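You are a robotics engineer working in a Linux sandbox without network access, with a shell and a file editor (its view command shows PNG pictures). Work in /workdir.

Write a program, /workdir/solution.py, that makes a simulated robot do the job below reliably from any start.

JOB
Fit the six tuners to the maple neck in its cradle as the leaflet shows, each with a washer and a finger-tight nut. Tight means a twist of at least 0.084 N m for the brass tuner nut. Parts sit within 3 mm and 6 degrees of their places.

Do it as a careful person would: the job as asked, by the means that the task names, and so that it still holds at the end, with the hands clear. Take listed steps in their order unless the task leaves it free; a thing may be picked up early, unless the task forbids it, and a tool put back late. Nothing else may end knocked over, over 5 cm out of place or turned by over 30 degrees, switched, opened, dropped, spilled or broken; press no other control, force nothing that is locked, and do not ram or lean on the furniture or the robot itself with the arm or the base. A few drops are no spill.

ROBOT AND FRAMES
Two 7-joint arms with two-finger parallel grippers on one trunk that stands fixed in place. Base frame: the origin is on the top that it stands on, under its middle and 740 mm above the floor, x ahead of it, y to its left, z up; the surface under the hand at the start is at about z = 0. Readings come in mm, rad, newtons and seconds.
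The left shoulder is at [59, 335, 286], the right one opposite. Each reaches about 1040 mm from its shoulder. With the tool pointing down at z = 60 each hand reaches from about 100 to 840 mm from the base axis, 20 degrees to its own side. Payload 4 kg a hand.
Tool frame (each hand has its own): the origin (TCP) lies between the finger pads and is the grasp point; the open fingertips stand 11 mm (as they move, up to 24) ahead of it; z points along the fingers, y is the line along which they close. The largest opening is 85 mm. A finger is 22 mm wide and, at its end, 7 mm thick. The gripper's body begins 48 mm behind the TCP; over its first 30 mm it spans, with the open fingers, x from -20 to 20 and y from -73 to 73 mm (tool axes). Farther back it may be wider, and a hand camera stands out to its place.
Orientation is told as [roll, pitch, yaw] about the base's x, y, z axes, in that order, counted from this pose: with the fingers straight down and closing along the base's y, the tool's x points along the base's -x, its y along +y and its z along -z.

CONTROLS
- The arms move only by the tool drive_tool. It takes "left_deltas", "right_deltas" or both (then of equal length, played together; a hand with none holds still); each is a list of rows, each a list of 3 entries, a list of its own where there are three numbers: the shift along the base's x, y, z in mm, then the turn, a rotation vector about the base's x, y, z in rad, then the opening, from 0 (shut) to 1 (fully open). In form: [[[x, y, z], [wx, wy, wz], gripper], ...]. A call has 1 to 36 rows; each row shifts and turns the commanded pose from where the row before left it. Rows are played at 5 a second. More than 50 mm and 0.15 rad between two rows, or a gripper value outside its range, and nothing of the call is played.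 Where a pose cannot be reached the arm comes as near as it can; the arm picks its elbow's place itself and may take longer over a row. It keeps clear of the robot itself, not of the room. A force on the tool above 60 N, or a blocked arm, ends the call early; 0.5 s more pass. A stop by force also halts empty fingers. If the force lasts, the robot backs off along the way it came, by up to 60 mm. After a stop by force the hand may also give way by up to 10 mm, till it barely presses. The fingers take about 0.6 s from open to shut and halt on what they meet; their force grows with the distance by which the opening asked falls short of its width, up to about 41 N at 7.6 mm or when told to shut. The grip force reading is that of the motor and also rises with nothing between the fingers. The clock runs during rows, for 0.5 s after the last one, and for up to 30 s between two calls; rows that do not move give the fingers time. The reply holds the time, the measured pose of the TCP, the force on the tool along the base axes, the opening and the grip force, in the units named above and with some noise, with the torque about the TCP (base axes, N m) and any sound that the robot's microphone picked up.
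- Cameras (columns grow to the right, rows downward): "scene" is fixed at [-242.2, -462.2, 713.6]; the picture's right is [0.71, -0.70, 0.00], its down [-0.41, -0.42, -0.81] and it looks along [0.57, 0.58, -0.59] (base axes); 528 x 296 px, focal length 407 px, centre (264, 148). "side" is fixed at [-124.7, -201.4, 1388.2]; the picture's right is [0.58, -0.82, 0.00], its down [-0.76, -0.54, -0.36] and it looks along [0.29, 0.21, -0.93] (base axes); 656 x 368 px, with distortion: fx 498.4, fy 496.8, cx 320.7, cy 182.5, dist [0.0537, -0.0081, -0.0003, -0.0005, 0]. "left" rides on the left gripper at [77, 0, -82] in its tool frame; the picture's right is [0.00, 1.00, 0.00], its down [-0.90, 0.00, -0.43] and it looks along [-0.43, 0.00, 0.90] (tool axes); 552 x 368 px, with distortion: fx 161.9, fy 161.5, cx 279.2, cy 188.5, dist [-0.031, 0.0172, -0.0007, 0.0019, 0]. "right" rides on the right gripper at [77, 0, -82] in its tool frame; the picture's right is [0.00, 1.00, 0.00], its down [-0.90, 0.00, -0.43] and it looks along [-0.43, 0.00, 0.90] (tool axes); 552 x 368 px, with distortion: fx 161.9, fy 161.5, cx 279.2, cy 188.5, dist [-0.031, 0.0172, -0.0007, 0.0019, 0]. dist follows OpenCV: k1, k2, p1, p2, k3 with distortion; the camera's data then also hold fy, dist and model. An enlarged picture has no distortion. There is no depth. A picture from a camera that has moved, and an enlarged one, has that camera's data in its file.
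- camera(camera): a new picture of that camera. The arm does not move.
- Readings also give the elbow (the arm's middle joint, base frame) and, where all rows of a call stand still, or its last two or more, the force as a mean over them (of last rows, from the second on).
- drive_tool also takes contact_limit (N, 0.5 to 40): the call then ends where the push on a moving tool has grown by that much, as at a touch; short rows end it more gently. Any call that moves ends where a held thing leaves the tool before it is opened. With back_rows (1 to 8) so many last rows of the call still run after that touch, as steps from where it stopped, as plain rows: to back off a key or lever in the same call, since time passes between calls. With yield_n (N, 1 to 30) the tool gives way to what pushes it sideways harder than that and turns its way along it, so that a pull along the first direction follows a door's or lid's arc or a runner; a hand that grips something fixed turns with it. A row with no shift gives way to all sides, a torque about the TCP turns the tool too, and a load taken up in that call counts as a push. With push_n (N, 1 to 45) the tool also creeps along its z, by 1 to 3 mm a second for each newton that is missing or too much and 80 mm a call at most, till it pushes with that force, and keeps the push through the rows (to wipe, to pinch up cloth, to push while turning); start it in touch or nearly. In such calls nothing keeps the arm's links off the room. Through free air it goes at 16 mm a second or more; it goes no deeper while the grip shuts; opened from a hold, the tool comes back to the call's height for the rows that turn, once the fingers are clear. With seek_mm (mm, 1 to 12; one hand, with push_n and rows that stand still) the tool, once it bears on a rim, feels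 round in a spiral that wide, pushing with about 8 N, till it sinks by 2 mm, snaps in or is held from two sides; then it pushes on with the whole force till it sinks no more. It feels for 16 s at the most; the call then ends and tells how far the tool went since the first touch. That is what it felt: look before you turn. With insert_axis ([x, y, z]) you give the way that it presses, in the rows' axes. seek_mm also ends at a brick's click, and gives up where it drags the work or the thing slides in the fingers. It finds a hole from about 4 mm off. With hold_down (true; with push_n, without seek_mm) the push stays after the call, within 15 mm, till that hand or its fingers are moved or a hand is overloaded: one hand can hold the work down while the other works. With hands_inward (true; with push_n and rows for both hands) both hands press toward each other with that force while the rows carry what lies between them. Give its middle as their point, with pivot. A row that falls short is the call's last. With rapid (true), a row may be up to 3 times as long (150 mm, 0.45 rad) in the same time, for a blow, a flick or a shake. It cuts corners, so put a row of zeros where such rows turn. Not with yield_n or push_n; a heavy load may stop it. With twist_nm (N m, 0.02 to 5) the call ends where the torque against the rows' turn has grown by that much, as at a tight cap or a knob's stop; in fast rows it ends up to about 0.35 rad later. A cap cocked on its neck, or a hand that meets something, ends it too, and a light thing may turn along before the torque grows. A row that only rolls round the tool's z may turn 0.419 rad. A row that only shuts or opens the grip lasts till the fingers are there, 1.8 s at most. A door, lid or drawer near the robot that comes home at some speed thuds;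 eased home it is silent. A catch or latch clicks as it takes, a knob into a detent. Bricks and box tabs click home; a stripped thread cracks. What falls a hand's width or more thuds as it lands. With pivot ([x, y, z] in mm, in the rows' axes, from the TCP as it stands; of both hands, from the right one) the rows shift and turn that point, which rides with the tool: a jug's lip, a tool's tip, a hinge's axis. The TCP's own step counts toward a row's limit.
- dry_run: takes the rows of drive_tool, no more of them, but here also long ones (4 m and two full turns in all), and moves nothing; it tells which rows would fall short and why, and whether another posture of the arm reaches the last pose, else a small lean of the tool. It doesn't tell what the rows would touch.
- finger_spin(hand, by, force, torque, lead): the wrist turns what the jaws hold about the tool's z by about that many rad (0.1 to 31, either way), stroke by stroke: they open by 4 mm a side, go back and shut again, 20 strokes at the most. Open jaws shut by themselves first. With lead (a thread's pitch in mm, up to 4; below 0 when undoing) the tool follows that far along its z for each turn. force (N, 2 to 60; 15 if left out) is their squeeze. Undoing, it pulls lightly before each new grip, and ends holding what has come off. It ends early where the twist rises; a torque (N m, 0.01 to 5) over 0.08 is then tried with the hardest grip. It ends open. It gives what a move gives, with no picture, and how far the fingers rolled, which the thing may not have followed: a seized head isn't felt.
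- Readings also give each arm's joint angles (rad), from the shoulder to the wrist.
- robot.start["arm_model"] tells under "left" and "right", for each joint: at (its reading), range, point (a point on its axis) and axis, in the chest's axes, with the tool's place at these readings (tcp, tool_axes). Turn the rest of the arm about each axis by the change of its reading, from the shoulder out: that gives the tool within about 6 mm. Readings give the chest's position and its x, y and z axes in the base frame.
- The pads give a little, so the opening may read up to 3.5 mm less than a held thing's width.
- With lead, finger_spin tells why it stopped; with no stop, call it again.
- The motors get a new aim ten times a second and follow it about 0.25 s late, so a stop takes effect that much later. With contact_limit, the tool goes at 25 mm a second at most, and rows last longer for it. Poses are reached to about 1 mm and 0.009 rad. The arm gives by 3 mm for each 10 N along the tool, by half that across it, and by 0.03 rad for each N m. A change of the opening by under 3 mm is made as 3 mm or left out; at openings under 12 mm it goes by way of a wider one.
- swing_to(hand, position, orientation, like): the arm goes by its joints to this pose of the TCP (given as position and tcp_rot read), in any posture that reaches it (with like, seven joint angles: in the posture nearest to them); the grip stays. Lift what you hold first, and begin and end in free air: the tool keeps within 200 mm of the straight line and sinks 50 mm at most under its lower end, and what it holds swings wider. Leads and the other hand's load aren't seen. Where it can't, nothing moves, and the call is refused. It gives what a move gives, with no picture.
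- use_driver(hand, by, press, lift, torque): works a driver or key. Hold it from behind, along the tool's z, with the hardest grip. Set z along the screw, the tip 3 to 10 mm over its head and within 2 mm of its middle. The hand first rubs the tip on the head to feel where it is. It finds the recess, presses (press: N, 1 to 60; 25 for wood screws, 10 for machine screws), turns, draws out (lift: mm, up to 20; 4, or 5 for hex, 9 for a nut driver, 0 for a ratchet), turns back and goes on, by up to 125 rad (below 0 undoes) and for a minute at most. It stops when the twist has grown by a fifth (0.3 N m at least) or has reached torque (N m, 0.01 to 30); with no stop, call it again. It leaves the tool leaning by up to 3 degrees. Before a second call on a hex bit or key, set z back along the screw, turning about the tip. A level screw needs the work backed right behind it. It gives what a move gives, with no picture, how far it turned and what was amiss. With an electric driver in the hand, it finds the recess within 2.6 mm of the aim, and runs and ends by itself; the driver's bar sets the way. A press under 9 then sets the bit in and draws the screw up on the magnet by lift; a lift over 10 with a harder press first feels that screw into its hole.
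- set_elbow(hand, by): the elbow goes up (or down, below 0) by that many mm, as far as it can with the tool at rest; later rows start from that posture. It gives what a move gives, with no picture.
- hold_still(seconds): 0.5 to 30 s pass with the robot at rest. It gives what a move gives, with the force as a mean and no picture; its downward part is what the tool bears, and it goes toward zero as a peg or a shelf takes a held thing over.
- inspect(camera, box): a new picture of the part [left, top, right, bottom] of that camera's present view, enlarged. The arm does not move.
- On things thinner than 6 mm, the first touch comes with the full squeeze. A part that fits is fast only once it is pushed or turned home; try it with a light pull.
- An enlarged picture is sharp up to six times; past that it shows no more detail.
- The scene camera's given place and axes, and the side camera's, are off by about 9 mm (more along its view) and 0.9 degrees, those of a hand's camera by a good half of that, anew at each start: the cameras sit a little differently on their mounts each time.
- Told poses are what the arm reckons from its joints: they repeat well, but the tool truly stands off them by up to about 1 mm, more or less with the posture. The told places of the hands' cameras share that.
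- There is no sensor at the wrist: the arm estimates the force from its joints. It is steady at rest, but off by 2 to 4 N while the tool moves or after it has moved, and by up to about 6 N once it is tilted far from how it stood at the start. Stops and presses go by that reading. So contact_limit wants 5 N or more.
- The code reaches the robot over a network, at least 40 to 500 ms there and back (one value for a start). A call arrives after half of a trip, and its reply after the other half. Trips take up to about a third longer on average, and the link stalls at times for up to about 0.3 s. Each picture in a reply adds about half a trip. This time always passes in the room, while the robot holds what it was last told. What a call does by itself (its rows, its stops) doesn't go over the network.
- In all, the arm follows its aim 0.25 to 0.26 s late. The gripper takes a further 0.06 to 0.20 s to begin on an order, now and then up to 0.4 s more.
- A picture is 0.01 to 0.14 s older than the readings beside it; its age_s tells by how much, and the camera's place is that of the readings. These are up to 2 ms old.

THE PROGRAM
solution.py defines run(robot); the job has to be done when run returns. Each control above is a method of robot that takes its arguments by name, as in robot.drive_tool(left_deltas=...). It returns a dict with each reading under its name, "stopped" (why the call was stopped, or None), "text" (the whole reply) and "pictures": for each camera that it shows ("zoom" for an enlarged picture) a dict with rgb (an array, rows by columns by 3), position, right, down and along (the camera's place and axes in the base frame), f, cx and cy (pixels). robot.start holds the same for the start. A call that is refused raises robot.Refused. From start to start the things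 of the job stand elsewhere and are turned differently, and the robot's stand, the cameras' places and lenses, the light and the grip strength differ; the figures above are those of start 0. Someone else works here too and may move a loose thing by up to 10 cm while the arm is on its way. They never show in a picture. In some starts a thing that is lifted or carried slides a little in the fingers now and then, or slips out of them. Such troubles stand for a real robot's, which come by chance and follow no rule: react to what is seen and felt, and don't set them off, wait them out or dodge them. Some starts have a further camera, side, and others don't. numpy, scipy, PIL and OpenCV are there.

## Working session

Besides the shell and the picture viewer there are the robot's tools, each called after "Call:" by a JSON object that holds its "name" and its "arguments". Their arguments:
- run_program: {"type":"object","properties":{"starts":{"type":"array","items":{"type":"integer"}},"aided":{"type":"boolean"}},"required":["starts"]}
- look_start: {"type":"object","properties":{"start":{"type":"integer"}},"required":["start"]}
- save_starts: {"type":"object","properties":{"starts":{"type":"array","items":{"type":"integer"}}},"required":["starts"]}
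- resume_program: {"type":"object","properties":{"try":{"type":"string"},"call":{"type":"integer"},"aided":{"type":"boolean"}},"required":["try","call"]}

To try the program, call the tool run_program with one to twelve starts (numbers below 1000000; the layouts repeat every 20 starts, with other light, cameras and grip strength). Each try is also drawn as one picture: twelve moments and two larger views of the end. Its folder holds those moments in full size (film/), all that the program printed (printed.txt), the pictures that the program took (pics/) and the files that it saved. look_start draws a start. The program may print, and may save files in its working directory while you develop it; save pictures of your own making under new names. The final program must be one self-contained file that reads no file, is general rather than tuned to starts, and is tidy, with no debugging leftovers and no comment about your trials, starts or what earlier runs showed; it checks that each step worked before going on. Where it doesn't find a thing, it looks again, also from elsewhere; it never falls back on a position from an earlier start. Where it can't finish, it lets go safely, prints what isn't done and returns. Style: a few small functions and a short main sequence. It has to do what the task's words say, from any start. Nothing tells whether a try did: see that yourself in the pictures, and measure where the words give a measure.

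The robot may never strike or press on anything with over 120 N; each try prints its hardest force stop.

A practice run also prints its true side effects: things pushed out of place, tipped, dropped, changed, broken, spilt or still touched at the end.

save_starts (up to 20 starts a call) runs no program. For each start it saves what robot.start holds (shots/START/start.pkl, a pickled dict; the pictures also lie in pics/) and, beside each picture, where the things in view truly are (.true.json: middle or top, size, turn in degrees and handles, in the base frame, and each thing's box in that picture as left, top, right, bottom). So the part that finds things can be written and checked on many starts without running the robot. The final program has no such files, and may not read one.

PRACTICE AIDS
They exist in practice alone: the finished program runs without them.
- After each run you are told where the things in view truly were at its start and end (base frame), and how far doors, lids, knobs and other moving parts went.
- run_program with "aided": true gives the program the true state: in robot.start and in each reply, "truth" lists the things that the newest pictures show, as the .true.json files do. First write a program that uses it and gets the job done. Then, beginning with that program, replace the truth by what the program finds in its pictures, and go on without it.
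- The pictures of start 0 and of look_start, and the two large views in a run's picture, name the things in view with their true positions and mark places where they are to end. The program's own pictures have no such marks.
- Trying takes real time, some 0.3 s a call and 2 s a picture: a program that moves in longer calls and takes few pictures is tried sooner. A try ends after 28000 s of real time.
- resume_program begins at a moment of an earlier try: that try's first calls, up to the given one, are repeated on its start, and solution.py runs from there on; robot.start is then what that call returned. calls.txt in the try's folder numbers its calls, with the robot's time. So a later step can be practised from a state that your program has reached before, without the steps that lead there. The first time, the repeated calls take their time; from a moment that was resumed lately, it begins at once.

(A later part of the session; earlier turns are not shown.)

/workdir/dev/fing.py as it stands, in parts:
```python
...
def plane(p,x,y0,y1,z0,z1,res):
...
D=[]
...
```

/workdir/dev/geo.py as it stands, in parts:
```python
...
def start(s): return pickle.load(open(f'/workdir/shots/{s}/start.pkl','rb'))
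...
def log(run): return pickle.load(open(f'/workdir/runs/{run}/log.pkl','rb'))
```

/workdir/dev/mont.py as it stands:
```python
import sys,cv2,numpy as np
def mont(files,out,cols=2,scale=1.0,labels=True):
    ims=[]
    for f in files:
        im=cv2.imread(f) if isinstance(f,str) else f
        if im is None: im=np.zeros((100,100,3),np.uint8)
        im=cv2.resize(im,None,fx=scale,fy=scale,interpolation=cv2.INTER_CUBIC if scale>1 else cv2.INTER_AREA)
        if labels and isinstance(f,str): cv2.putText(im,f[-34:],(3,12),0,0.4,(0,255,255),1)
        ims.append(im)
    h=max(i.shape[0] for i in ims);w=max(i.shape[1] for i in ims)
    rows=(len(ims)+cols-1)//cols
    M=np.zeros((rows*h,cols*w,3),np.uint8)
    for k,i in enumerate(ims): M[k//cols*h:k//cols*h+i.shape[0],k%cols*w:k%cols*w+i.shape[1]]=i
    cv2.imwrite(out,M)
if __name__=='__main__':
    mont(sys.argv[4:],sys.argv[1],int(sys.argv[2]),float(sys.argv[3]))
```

View /workdir/view/a.png

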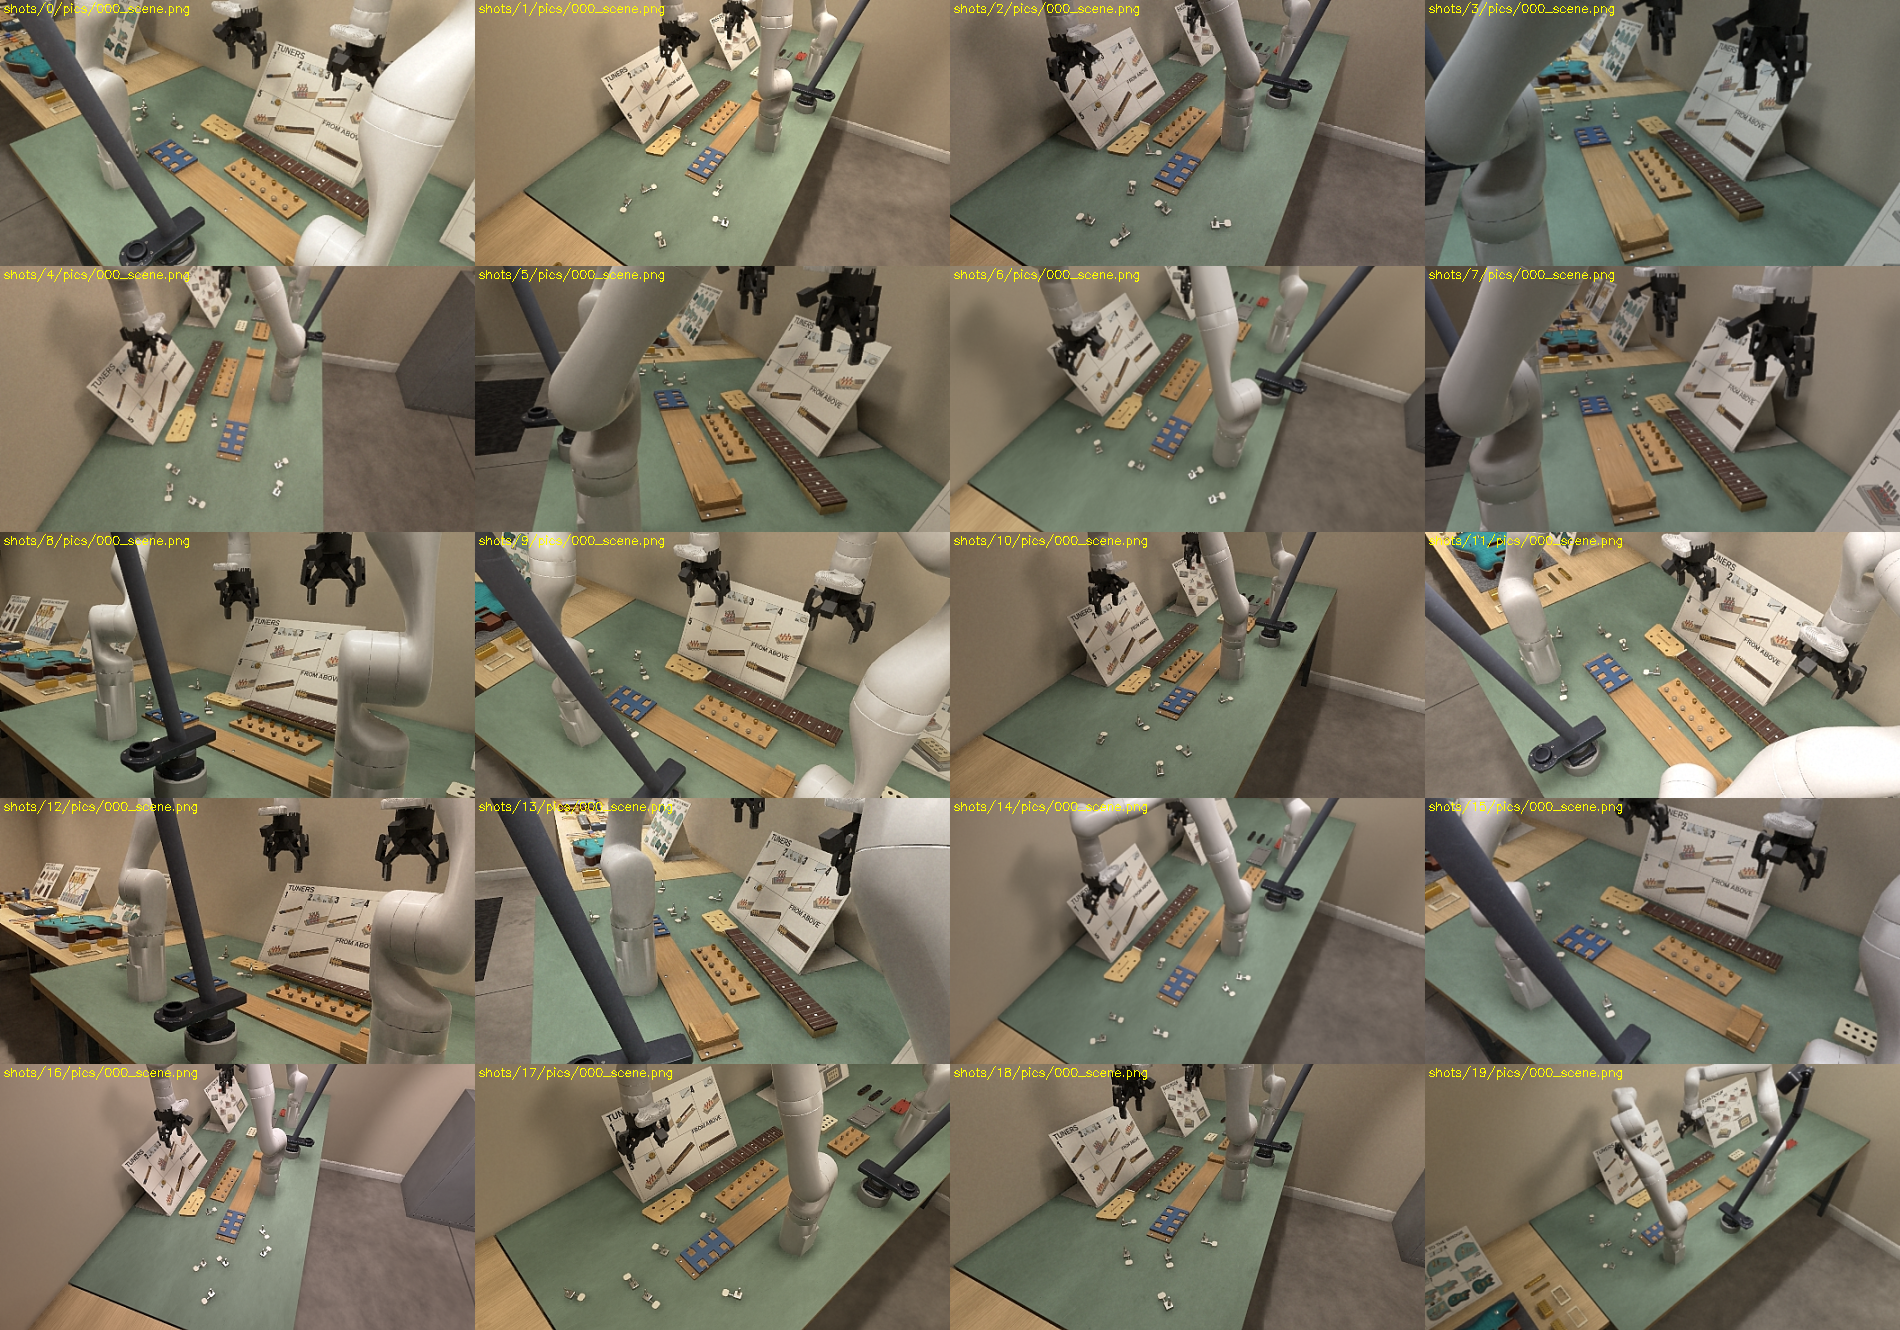

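```bash
cd /workdir; python3 - <<'E'
import sys; sys.path.insert(0,'dev')
from geo import *
L=log('006_start17')
for e in L:
    if e[0]=='step': r=e[2]; print(r['t'],r['left_position'],r['left_tcp_rot'],r['left_joint angles'],r['left_force'],r['left_torque'])
print(L[10][2]['text']); print(L[10][2].keys()); print({k:v for k,v in L[10][3].items() if k!='rgb'})
s=start(0); print(s.keys()); print({k:v for k,v in s['pictures']['left'].items() if k!='rgb'}); print(s['arm_model']['left'])
E
ls runs/006_start17 runs/006_start17/pics | head -30; head -20 runs/006_start17/calls.txt
```

```text
43.7 [206.0, 615.2, 91.0] [-0.004, -0.002, 1.576] [-1.756, 0.585, -0.899, 2.201, 0.744, 0.689, 1.895] [1.6, 0.2, 0.6] [0.0, 0.12, 0.09]
45.2 [206.0, 615.2, 91.0] [-0.004, -0.002, 1.576] [-1.756, 0.585, -0.899, 2.201, 0.744, 0.689, 1.895] [1.6, 0.2, 0.6] [0.01, 0.12, 0.09]
46.7 [206.0, 615.2, 91.0] [-0.004, -0.002, 1.576] [-1.756, 0.585, -0.899, 2.201, 0.744, 0.689, 1.895] [1.8, 0.2, 0.6] [0.01, 0.14, 0.09]
48.2 [206.0, 615.2, 91.0] [-0.004, -0.002, 1.576] [-1.756, 0.585, -0.899, 2.201, 0.744, 0.689, 1.895] [1.7, 0.2, 0.7] [0.01, 0.12, 0.09]
49.7 [206.8, 614.6, 90.8] [-0.004, -0.002, 1.576] [-1.752, 0.585, -0.899, 2.203, 0.744, 0.688, 1.894] [0.8, 0.0, 0.8] [0.06, 0.01, 0.09]
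51.2 [206.8, 614.6, 90.8] [-0.004, -0.002, 1.576] [-1.752, 0.585, -0.899, 2.203, 0.744, 0.688, 1.894] [0.7, 0.1, 0.9] [0.06, -0.01, 0.09]
52.7 [206.8, 614.6, 90.8] [-0.004, -0.002, 1.576] [-1.752, 0.585, -0.899, 2.203, 0.744, 0.688, 1.894] [0.9, 0.2, 0.9] [0.04, 0.01, 0.09]
54.2 [207.6, 615.2, 90.5] [-0.004, -0.002, 1.576] [-1.751, 0.586, -0.897, 2.199, 0.744, 0.689, 1.894] [0.4, 0.0, 0.9] [0.05, 0.06, 0.12]
55.7 [207.6, 615.2, 90.5] [-0.004, -0.002, 1.576] [-1.751, 0.586, -0.897, 2.199, 0.744, 0.689, 1.894] [0.5, 0.0, 0.7] [0.05, 0.06, 0.12]
57.2 [207.6, 615.2, 90.5] [-0.004, -0.002, 1.576] [-1.751, 0.586, -0.897, 2.199, 0.744, 0.689, 1.894] [0.6, 0.1, 0.9] [0.03, 0.09, 0.13]
58.7 [207.6, 615.2, 90.5] [-0.004, -0.002, 1.576] [-1.751, 0.586, -0.897, 2.199, 0.744, 0.689, 1.894] [0.4, 0.1, 0.8] [0.04, 0.05, 0.12]
60.2 [207.6, 615.2, 90.5] [-0.004, -0.002, 1.576] [-1.751, 0.586, -0.897, 2.199, 0.744, 0.689, 1.894] [0.5, 0.2, 0.8] [0.02, 0.06, 0.12]
61.7 [207.6, 615.2, 90.5] [-0.004, -0.002, 1.576] [-1.751, 0.586, -0.897, 2.199, 0.744, 0.689, 1.894] [0.4, 0.0, 0.8] [0.05, 0.06, 0.12]
63.2 [207.3, 616.8, 90.7] [-0.004, -0.002, 1.576] [-1.752, 0.588, -0.897, 2.196, 0.744, 0.693, 1.895] [0.4, 0.0, 0.8] [0.0, -0.06, 0.01]
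64.7 [207.4, 616.9, 90.8] [-0.004, -0.002, 1.576] [-1.751, 0.588, -0.897, 2.196, 0.744, 0.693, 1.895] [0.5, -0.1, 0.8] [0.02, -0.04, 0.01]
66.2 [207.3, 616.9, 90.8] [-0.004, -0.002, 1.576] [-1.751, 0.588, -0.897, 2.196, 0.744, 0.693, 1.895] [0.6, 0.0, 0.9] [0.01, -0.04, 0.01]
t: 46.7
left_position: [206.0, 615.2, 91.0]
left_tcp_rot: [-0.004, -0.002, 1.576]
left_force: [1.8, 0.2, 0.6]
left_torque: [0.01, 0.14, 0.09]
left_gripper_width: 85.2
left_finger_force: 0.0
left_joint angles: [-1.756, 0.585, -0.899, 2.201, 0.744, 0.689, 1.895]
left_elbow: [10.9, 553.0, 638.9]
right_position: [289.8, -480.3, 250.0]
right_tcp_rot: [-0.001, -0.002, -1.569]
right_force: [0.3, -1.0, 1.1]
right_torque: [0.1, -0.01, -0.02]
right_gripper_width: 85.2
right_finger_force: 0.1
right_joint angles: [0.0, -0.026, 0.574, 2.08, 0.019, 1.084, 2.136]
right_elbow: [52.0, -336.1, 707.2]
left joints allow a turn about the tool's z of: [1.745, -6.283]
chest position: [-0.2, -0.1, 285.8]
chest axes: [[1.0, 0.0, 0.0], [0.0, 1.0, 0.0], [0.0, 0.0, 1.0]]
dict_keys(['stopped', 'text', 't', 'left_position', 'left_tcp_rot', 'left_force', 'left_torque', 'left_gripper_width', 'left_finger_force', 'left_joint angles', 'left_elbow', 'right_position', 'right_tcp_rot', 'right_force', 'right_torque', 'right_gripper_width', 'right_finger_force', 'right_joint angles', 'right_elbow', "left joints allow a turn about the tool's z of", 'chest position', 'chest axes', 'truth', 'pictures'])
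{'position': array([206.2, 538.2, 172.5]), 'right': array([-1.    , -0.0051, -0.002 ]), 'down': array([-0.0055,  0.9013,  0.4332]), 'along': array([-4.000e-04,  4.332e-01, -9.013e-01]), 'f': 588.3, 'cx': 278.0, 'cy': 442.1, 'age_s': 0.044}
dict_keys(['stopped', 'text', 't', 'left_position', 'left_tcp_rot', 'left_force', 'left_torque', 'left_gripper_width', 'left_finger_force', 'left_joint angles', 'left_elbow', 'right_position', 'right_tcp_rot', 'right_force', 'right_torque', 'right_gripper_width', 'right_finger_force', 'right_joint angles', 'right_elbow', 'chest position', 'chest axes', 'pictures', 'arm_model'])
{'position': array([336.3, 201.2, 372.6]), 'right': array([-4.e-04,  1.e+00,  4.e-04]), 'down': array([9.031e-01, 2.000e-04, 4.295e-01]), 'along': array([ 4.295e-01,  5.000e-04, -9.031e-01]), 'f': 161.9, 'cx': 279.2, 'cy': 188.5, 'fy': 161.5, 'dist': array([-0.031 ,  0.0172, -0.0007,  0.0019,  0.    ]), 'model': 'radial', 'age_s': 0.096}
{'at': [-0.23213, 0.25918, -0.73286, 1.68704, 0.18099, 1.26519, 2.60298], 'range': [[-3.05433, 3.05433], [-2.19911, 2.19911], [-3.05433, 3.05433], [0.03491, 2.53073], [-3.05433, 3.05433], [-2.04204, 2.04204], [-3.05433, 3.05433]], 'point': [[60.0, 330.0, -128.3], [58.8, 335.2, 0.0], [109.8, 353.8, 203.4], [159.3, 360.7, 407.8], [327.0, 253.1, 346.1], [413.6, 201.1, 314.2], [413.4, 201.0, 146.8]], 'axis': [[0.0, 0.0, -1.0], [-0.23, 0.9732, 0.0], [0.2494, 0.059, 0.9666], [0.4584, 0.8721, -0.1715], [0.8184, -0.4894, -0.3013], [0.5132, 0.8582, 0.0001], [-0.0003, 0.0003, -1.0]], 'slides': [False, False, False, False, False, False, False], 'tcp': [413.4, 201.1, 4.7], 'tool_axes': [[-1.0, 0.0004, 0.0003], [0.0004, 1.0, 0.0003], [-0.0003, 0.0003, -1.0]]}
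runs/006_start17:
calls.txt
film
film.png
log.pkl
pics
printed.txt
solution.py

runs/006_start17/pics:
000_left.json
000_left.png
000_right.json
000_right.png
000_scene.json
000_scene.png
000_side.json
000_side.png
005_zoom.json
005_zoom.png
006_zoom.json
006_zoom.png
010_zoom.json
010_zoom.png
013_zoom.json
013_zoom.png
017_zoom.json
017_zoom.png
021_zoom.json
021_zoom.png
1 4.1 s drive_tool
2 7.4 s drive_tool
3 8.6 s hold_still
4 8.9 s inspect
5 9.2 s inspect
6 14.9 s drive_tool
7 16.1 s hold_still
8 16.4 s inspect
9 18.6 s drive_tool
10 19.9 s hold_still
11 20.1 s inspect
12 22.4 s drive_tool
13 23.6 s hold_still
14 23.8 s inspect
15 27.3 s drive_tool
16 28.5 s hold_still
17 28.8 s inspect
18 31.8 s drive_tool
19 33.1 s hold_still
20 33.3 s inspect
```

```bash
cd /workdir; python3 - <<'E'
import sys; sys.path.insert(0,'dev')
from fing import *
print(len(D),[(r,h) for r,h,E in D])
ims=[]
for k in (0,3,6):
    for t in('open','shut'):
        p=D[k][2][t][0]; im=(255*(p['rgb'][...,::-1]/255)**.6).astype('u1'); ims.append(im); print(p['f'],p['cx'],p['cy'],im.shape,p['position'],D[k][2][t][2])
mont(ims,'view/a.png',2,1.4)
mont([plane(D[0][2]['open'][0],11.,-62,62.,-60,20.,.1),plane(D[0][2]['shut'][0],11.,-30,30.,-50,30.,.1)],'view/b.png',2,.8)
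E
```

```text
7 [('005_start11', 'left'), ('005_start11', 'right'), ('005_start3', 'left'), ('005_start7', 'right'), ('005_start4', 'left'), ('005_start1', 'left'), ('005_start17', 'left')]
400.4 275.6 47.0 (372, 552, 3) [ 79.793  -1.731 -84.376] 85.1
738.3 273.0 40.3 (372, 552, 3) [ 79.793  -1.731 -84.376] 0.0
400.4 275.6 47.0 (372, 552, 3) [ 78.969   4.262 -89.076] 85.1
738.3 273.0 40.3 (372, 552, 3) [ 78.969   4.262 -89.076] 0.0
400.4 275.6 47.0 (372, 552, 3) [ 79.652   0.492 -87.569] 85.2
738.3 273.0 40.3 (372, 552, 3) [ 79.652   0.492 -87.569] 0.0
```

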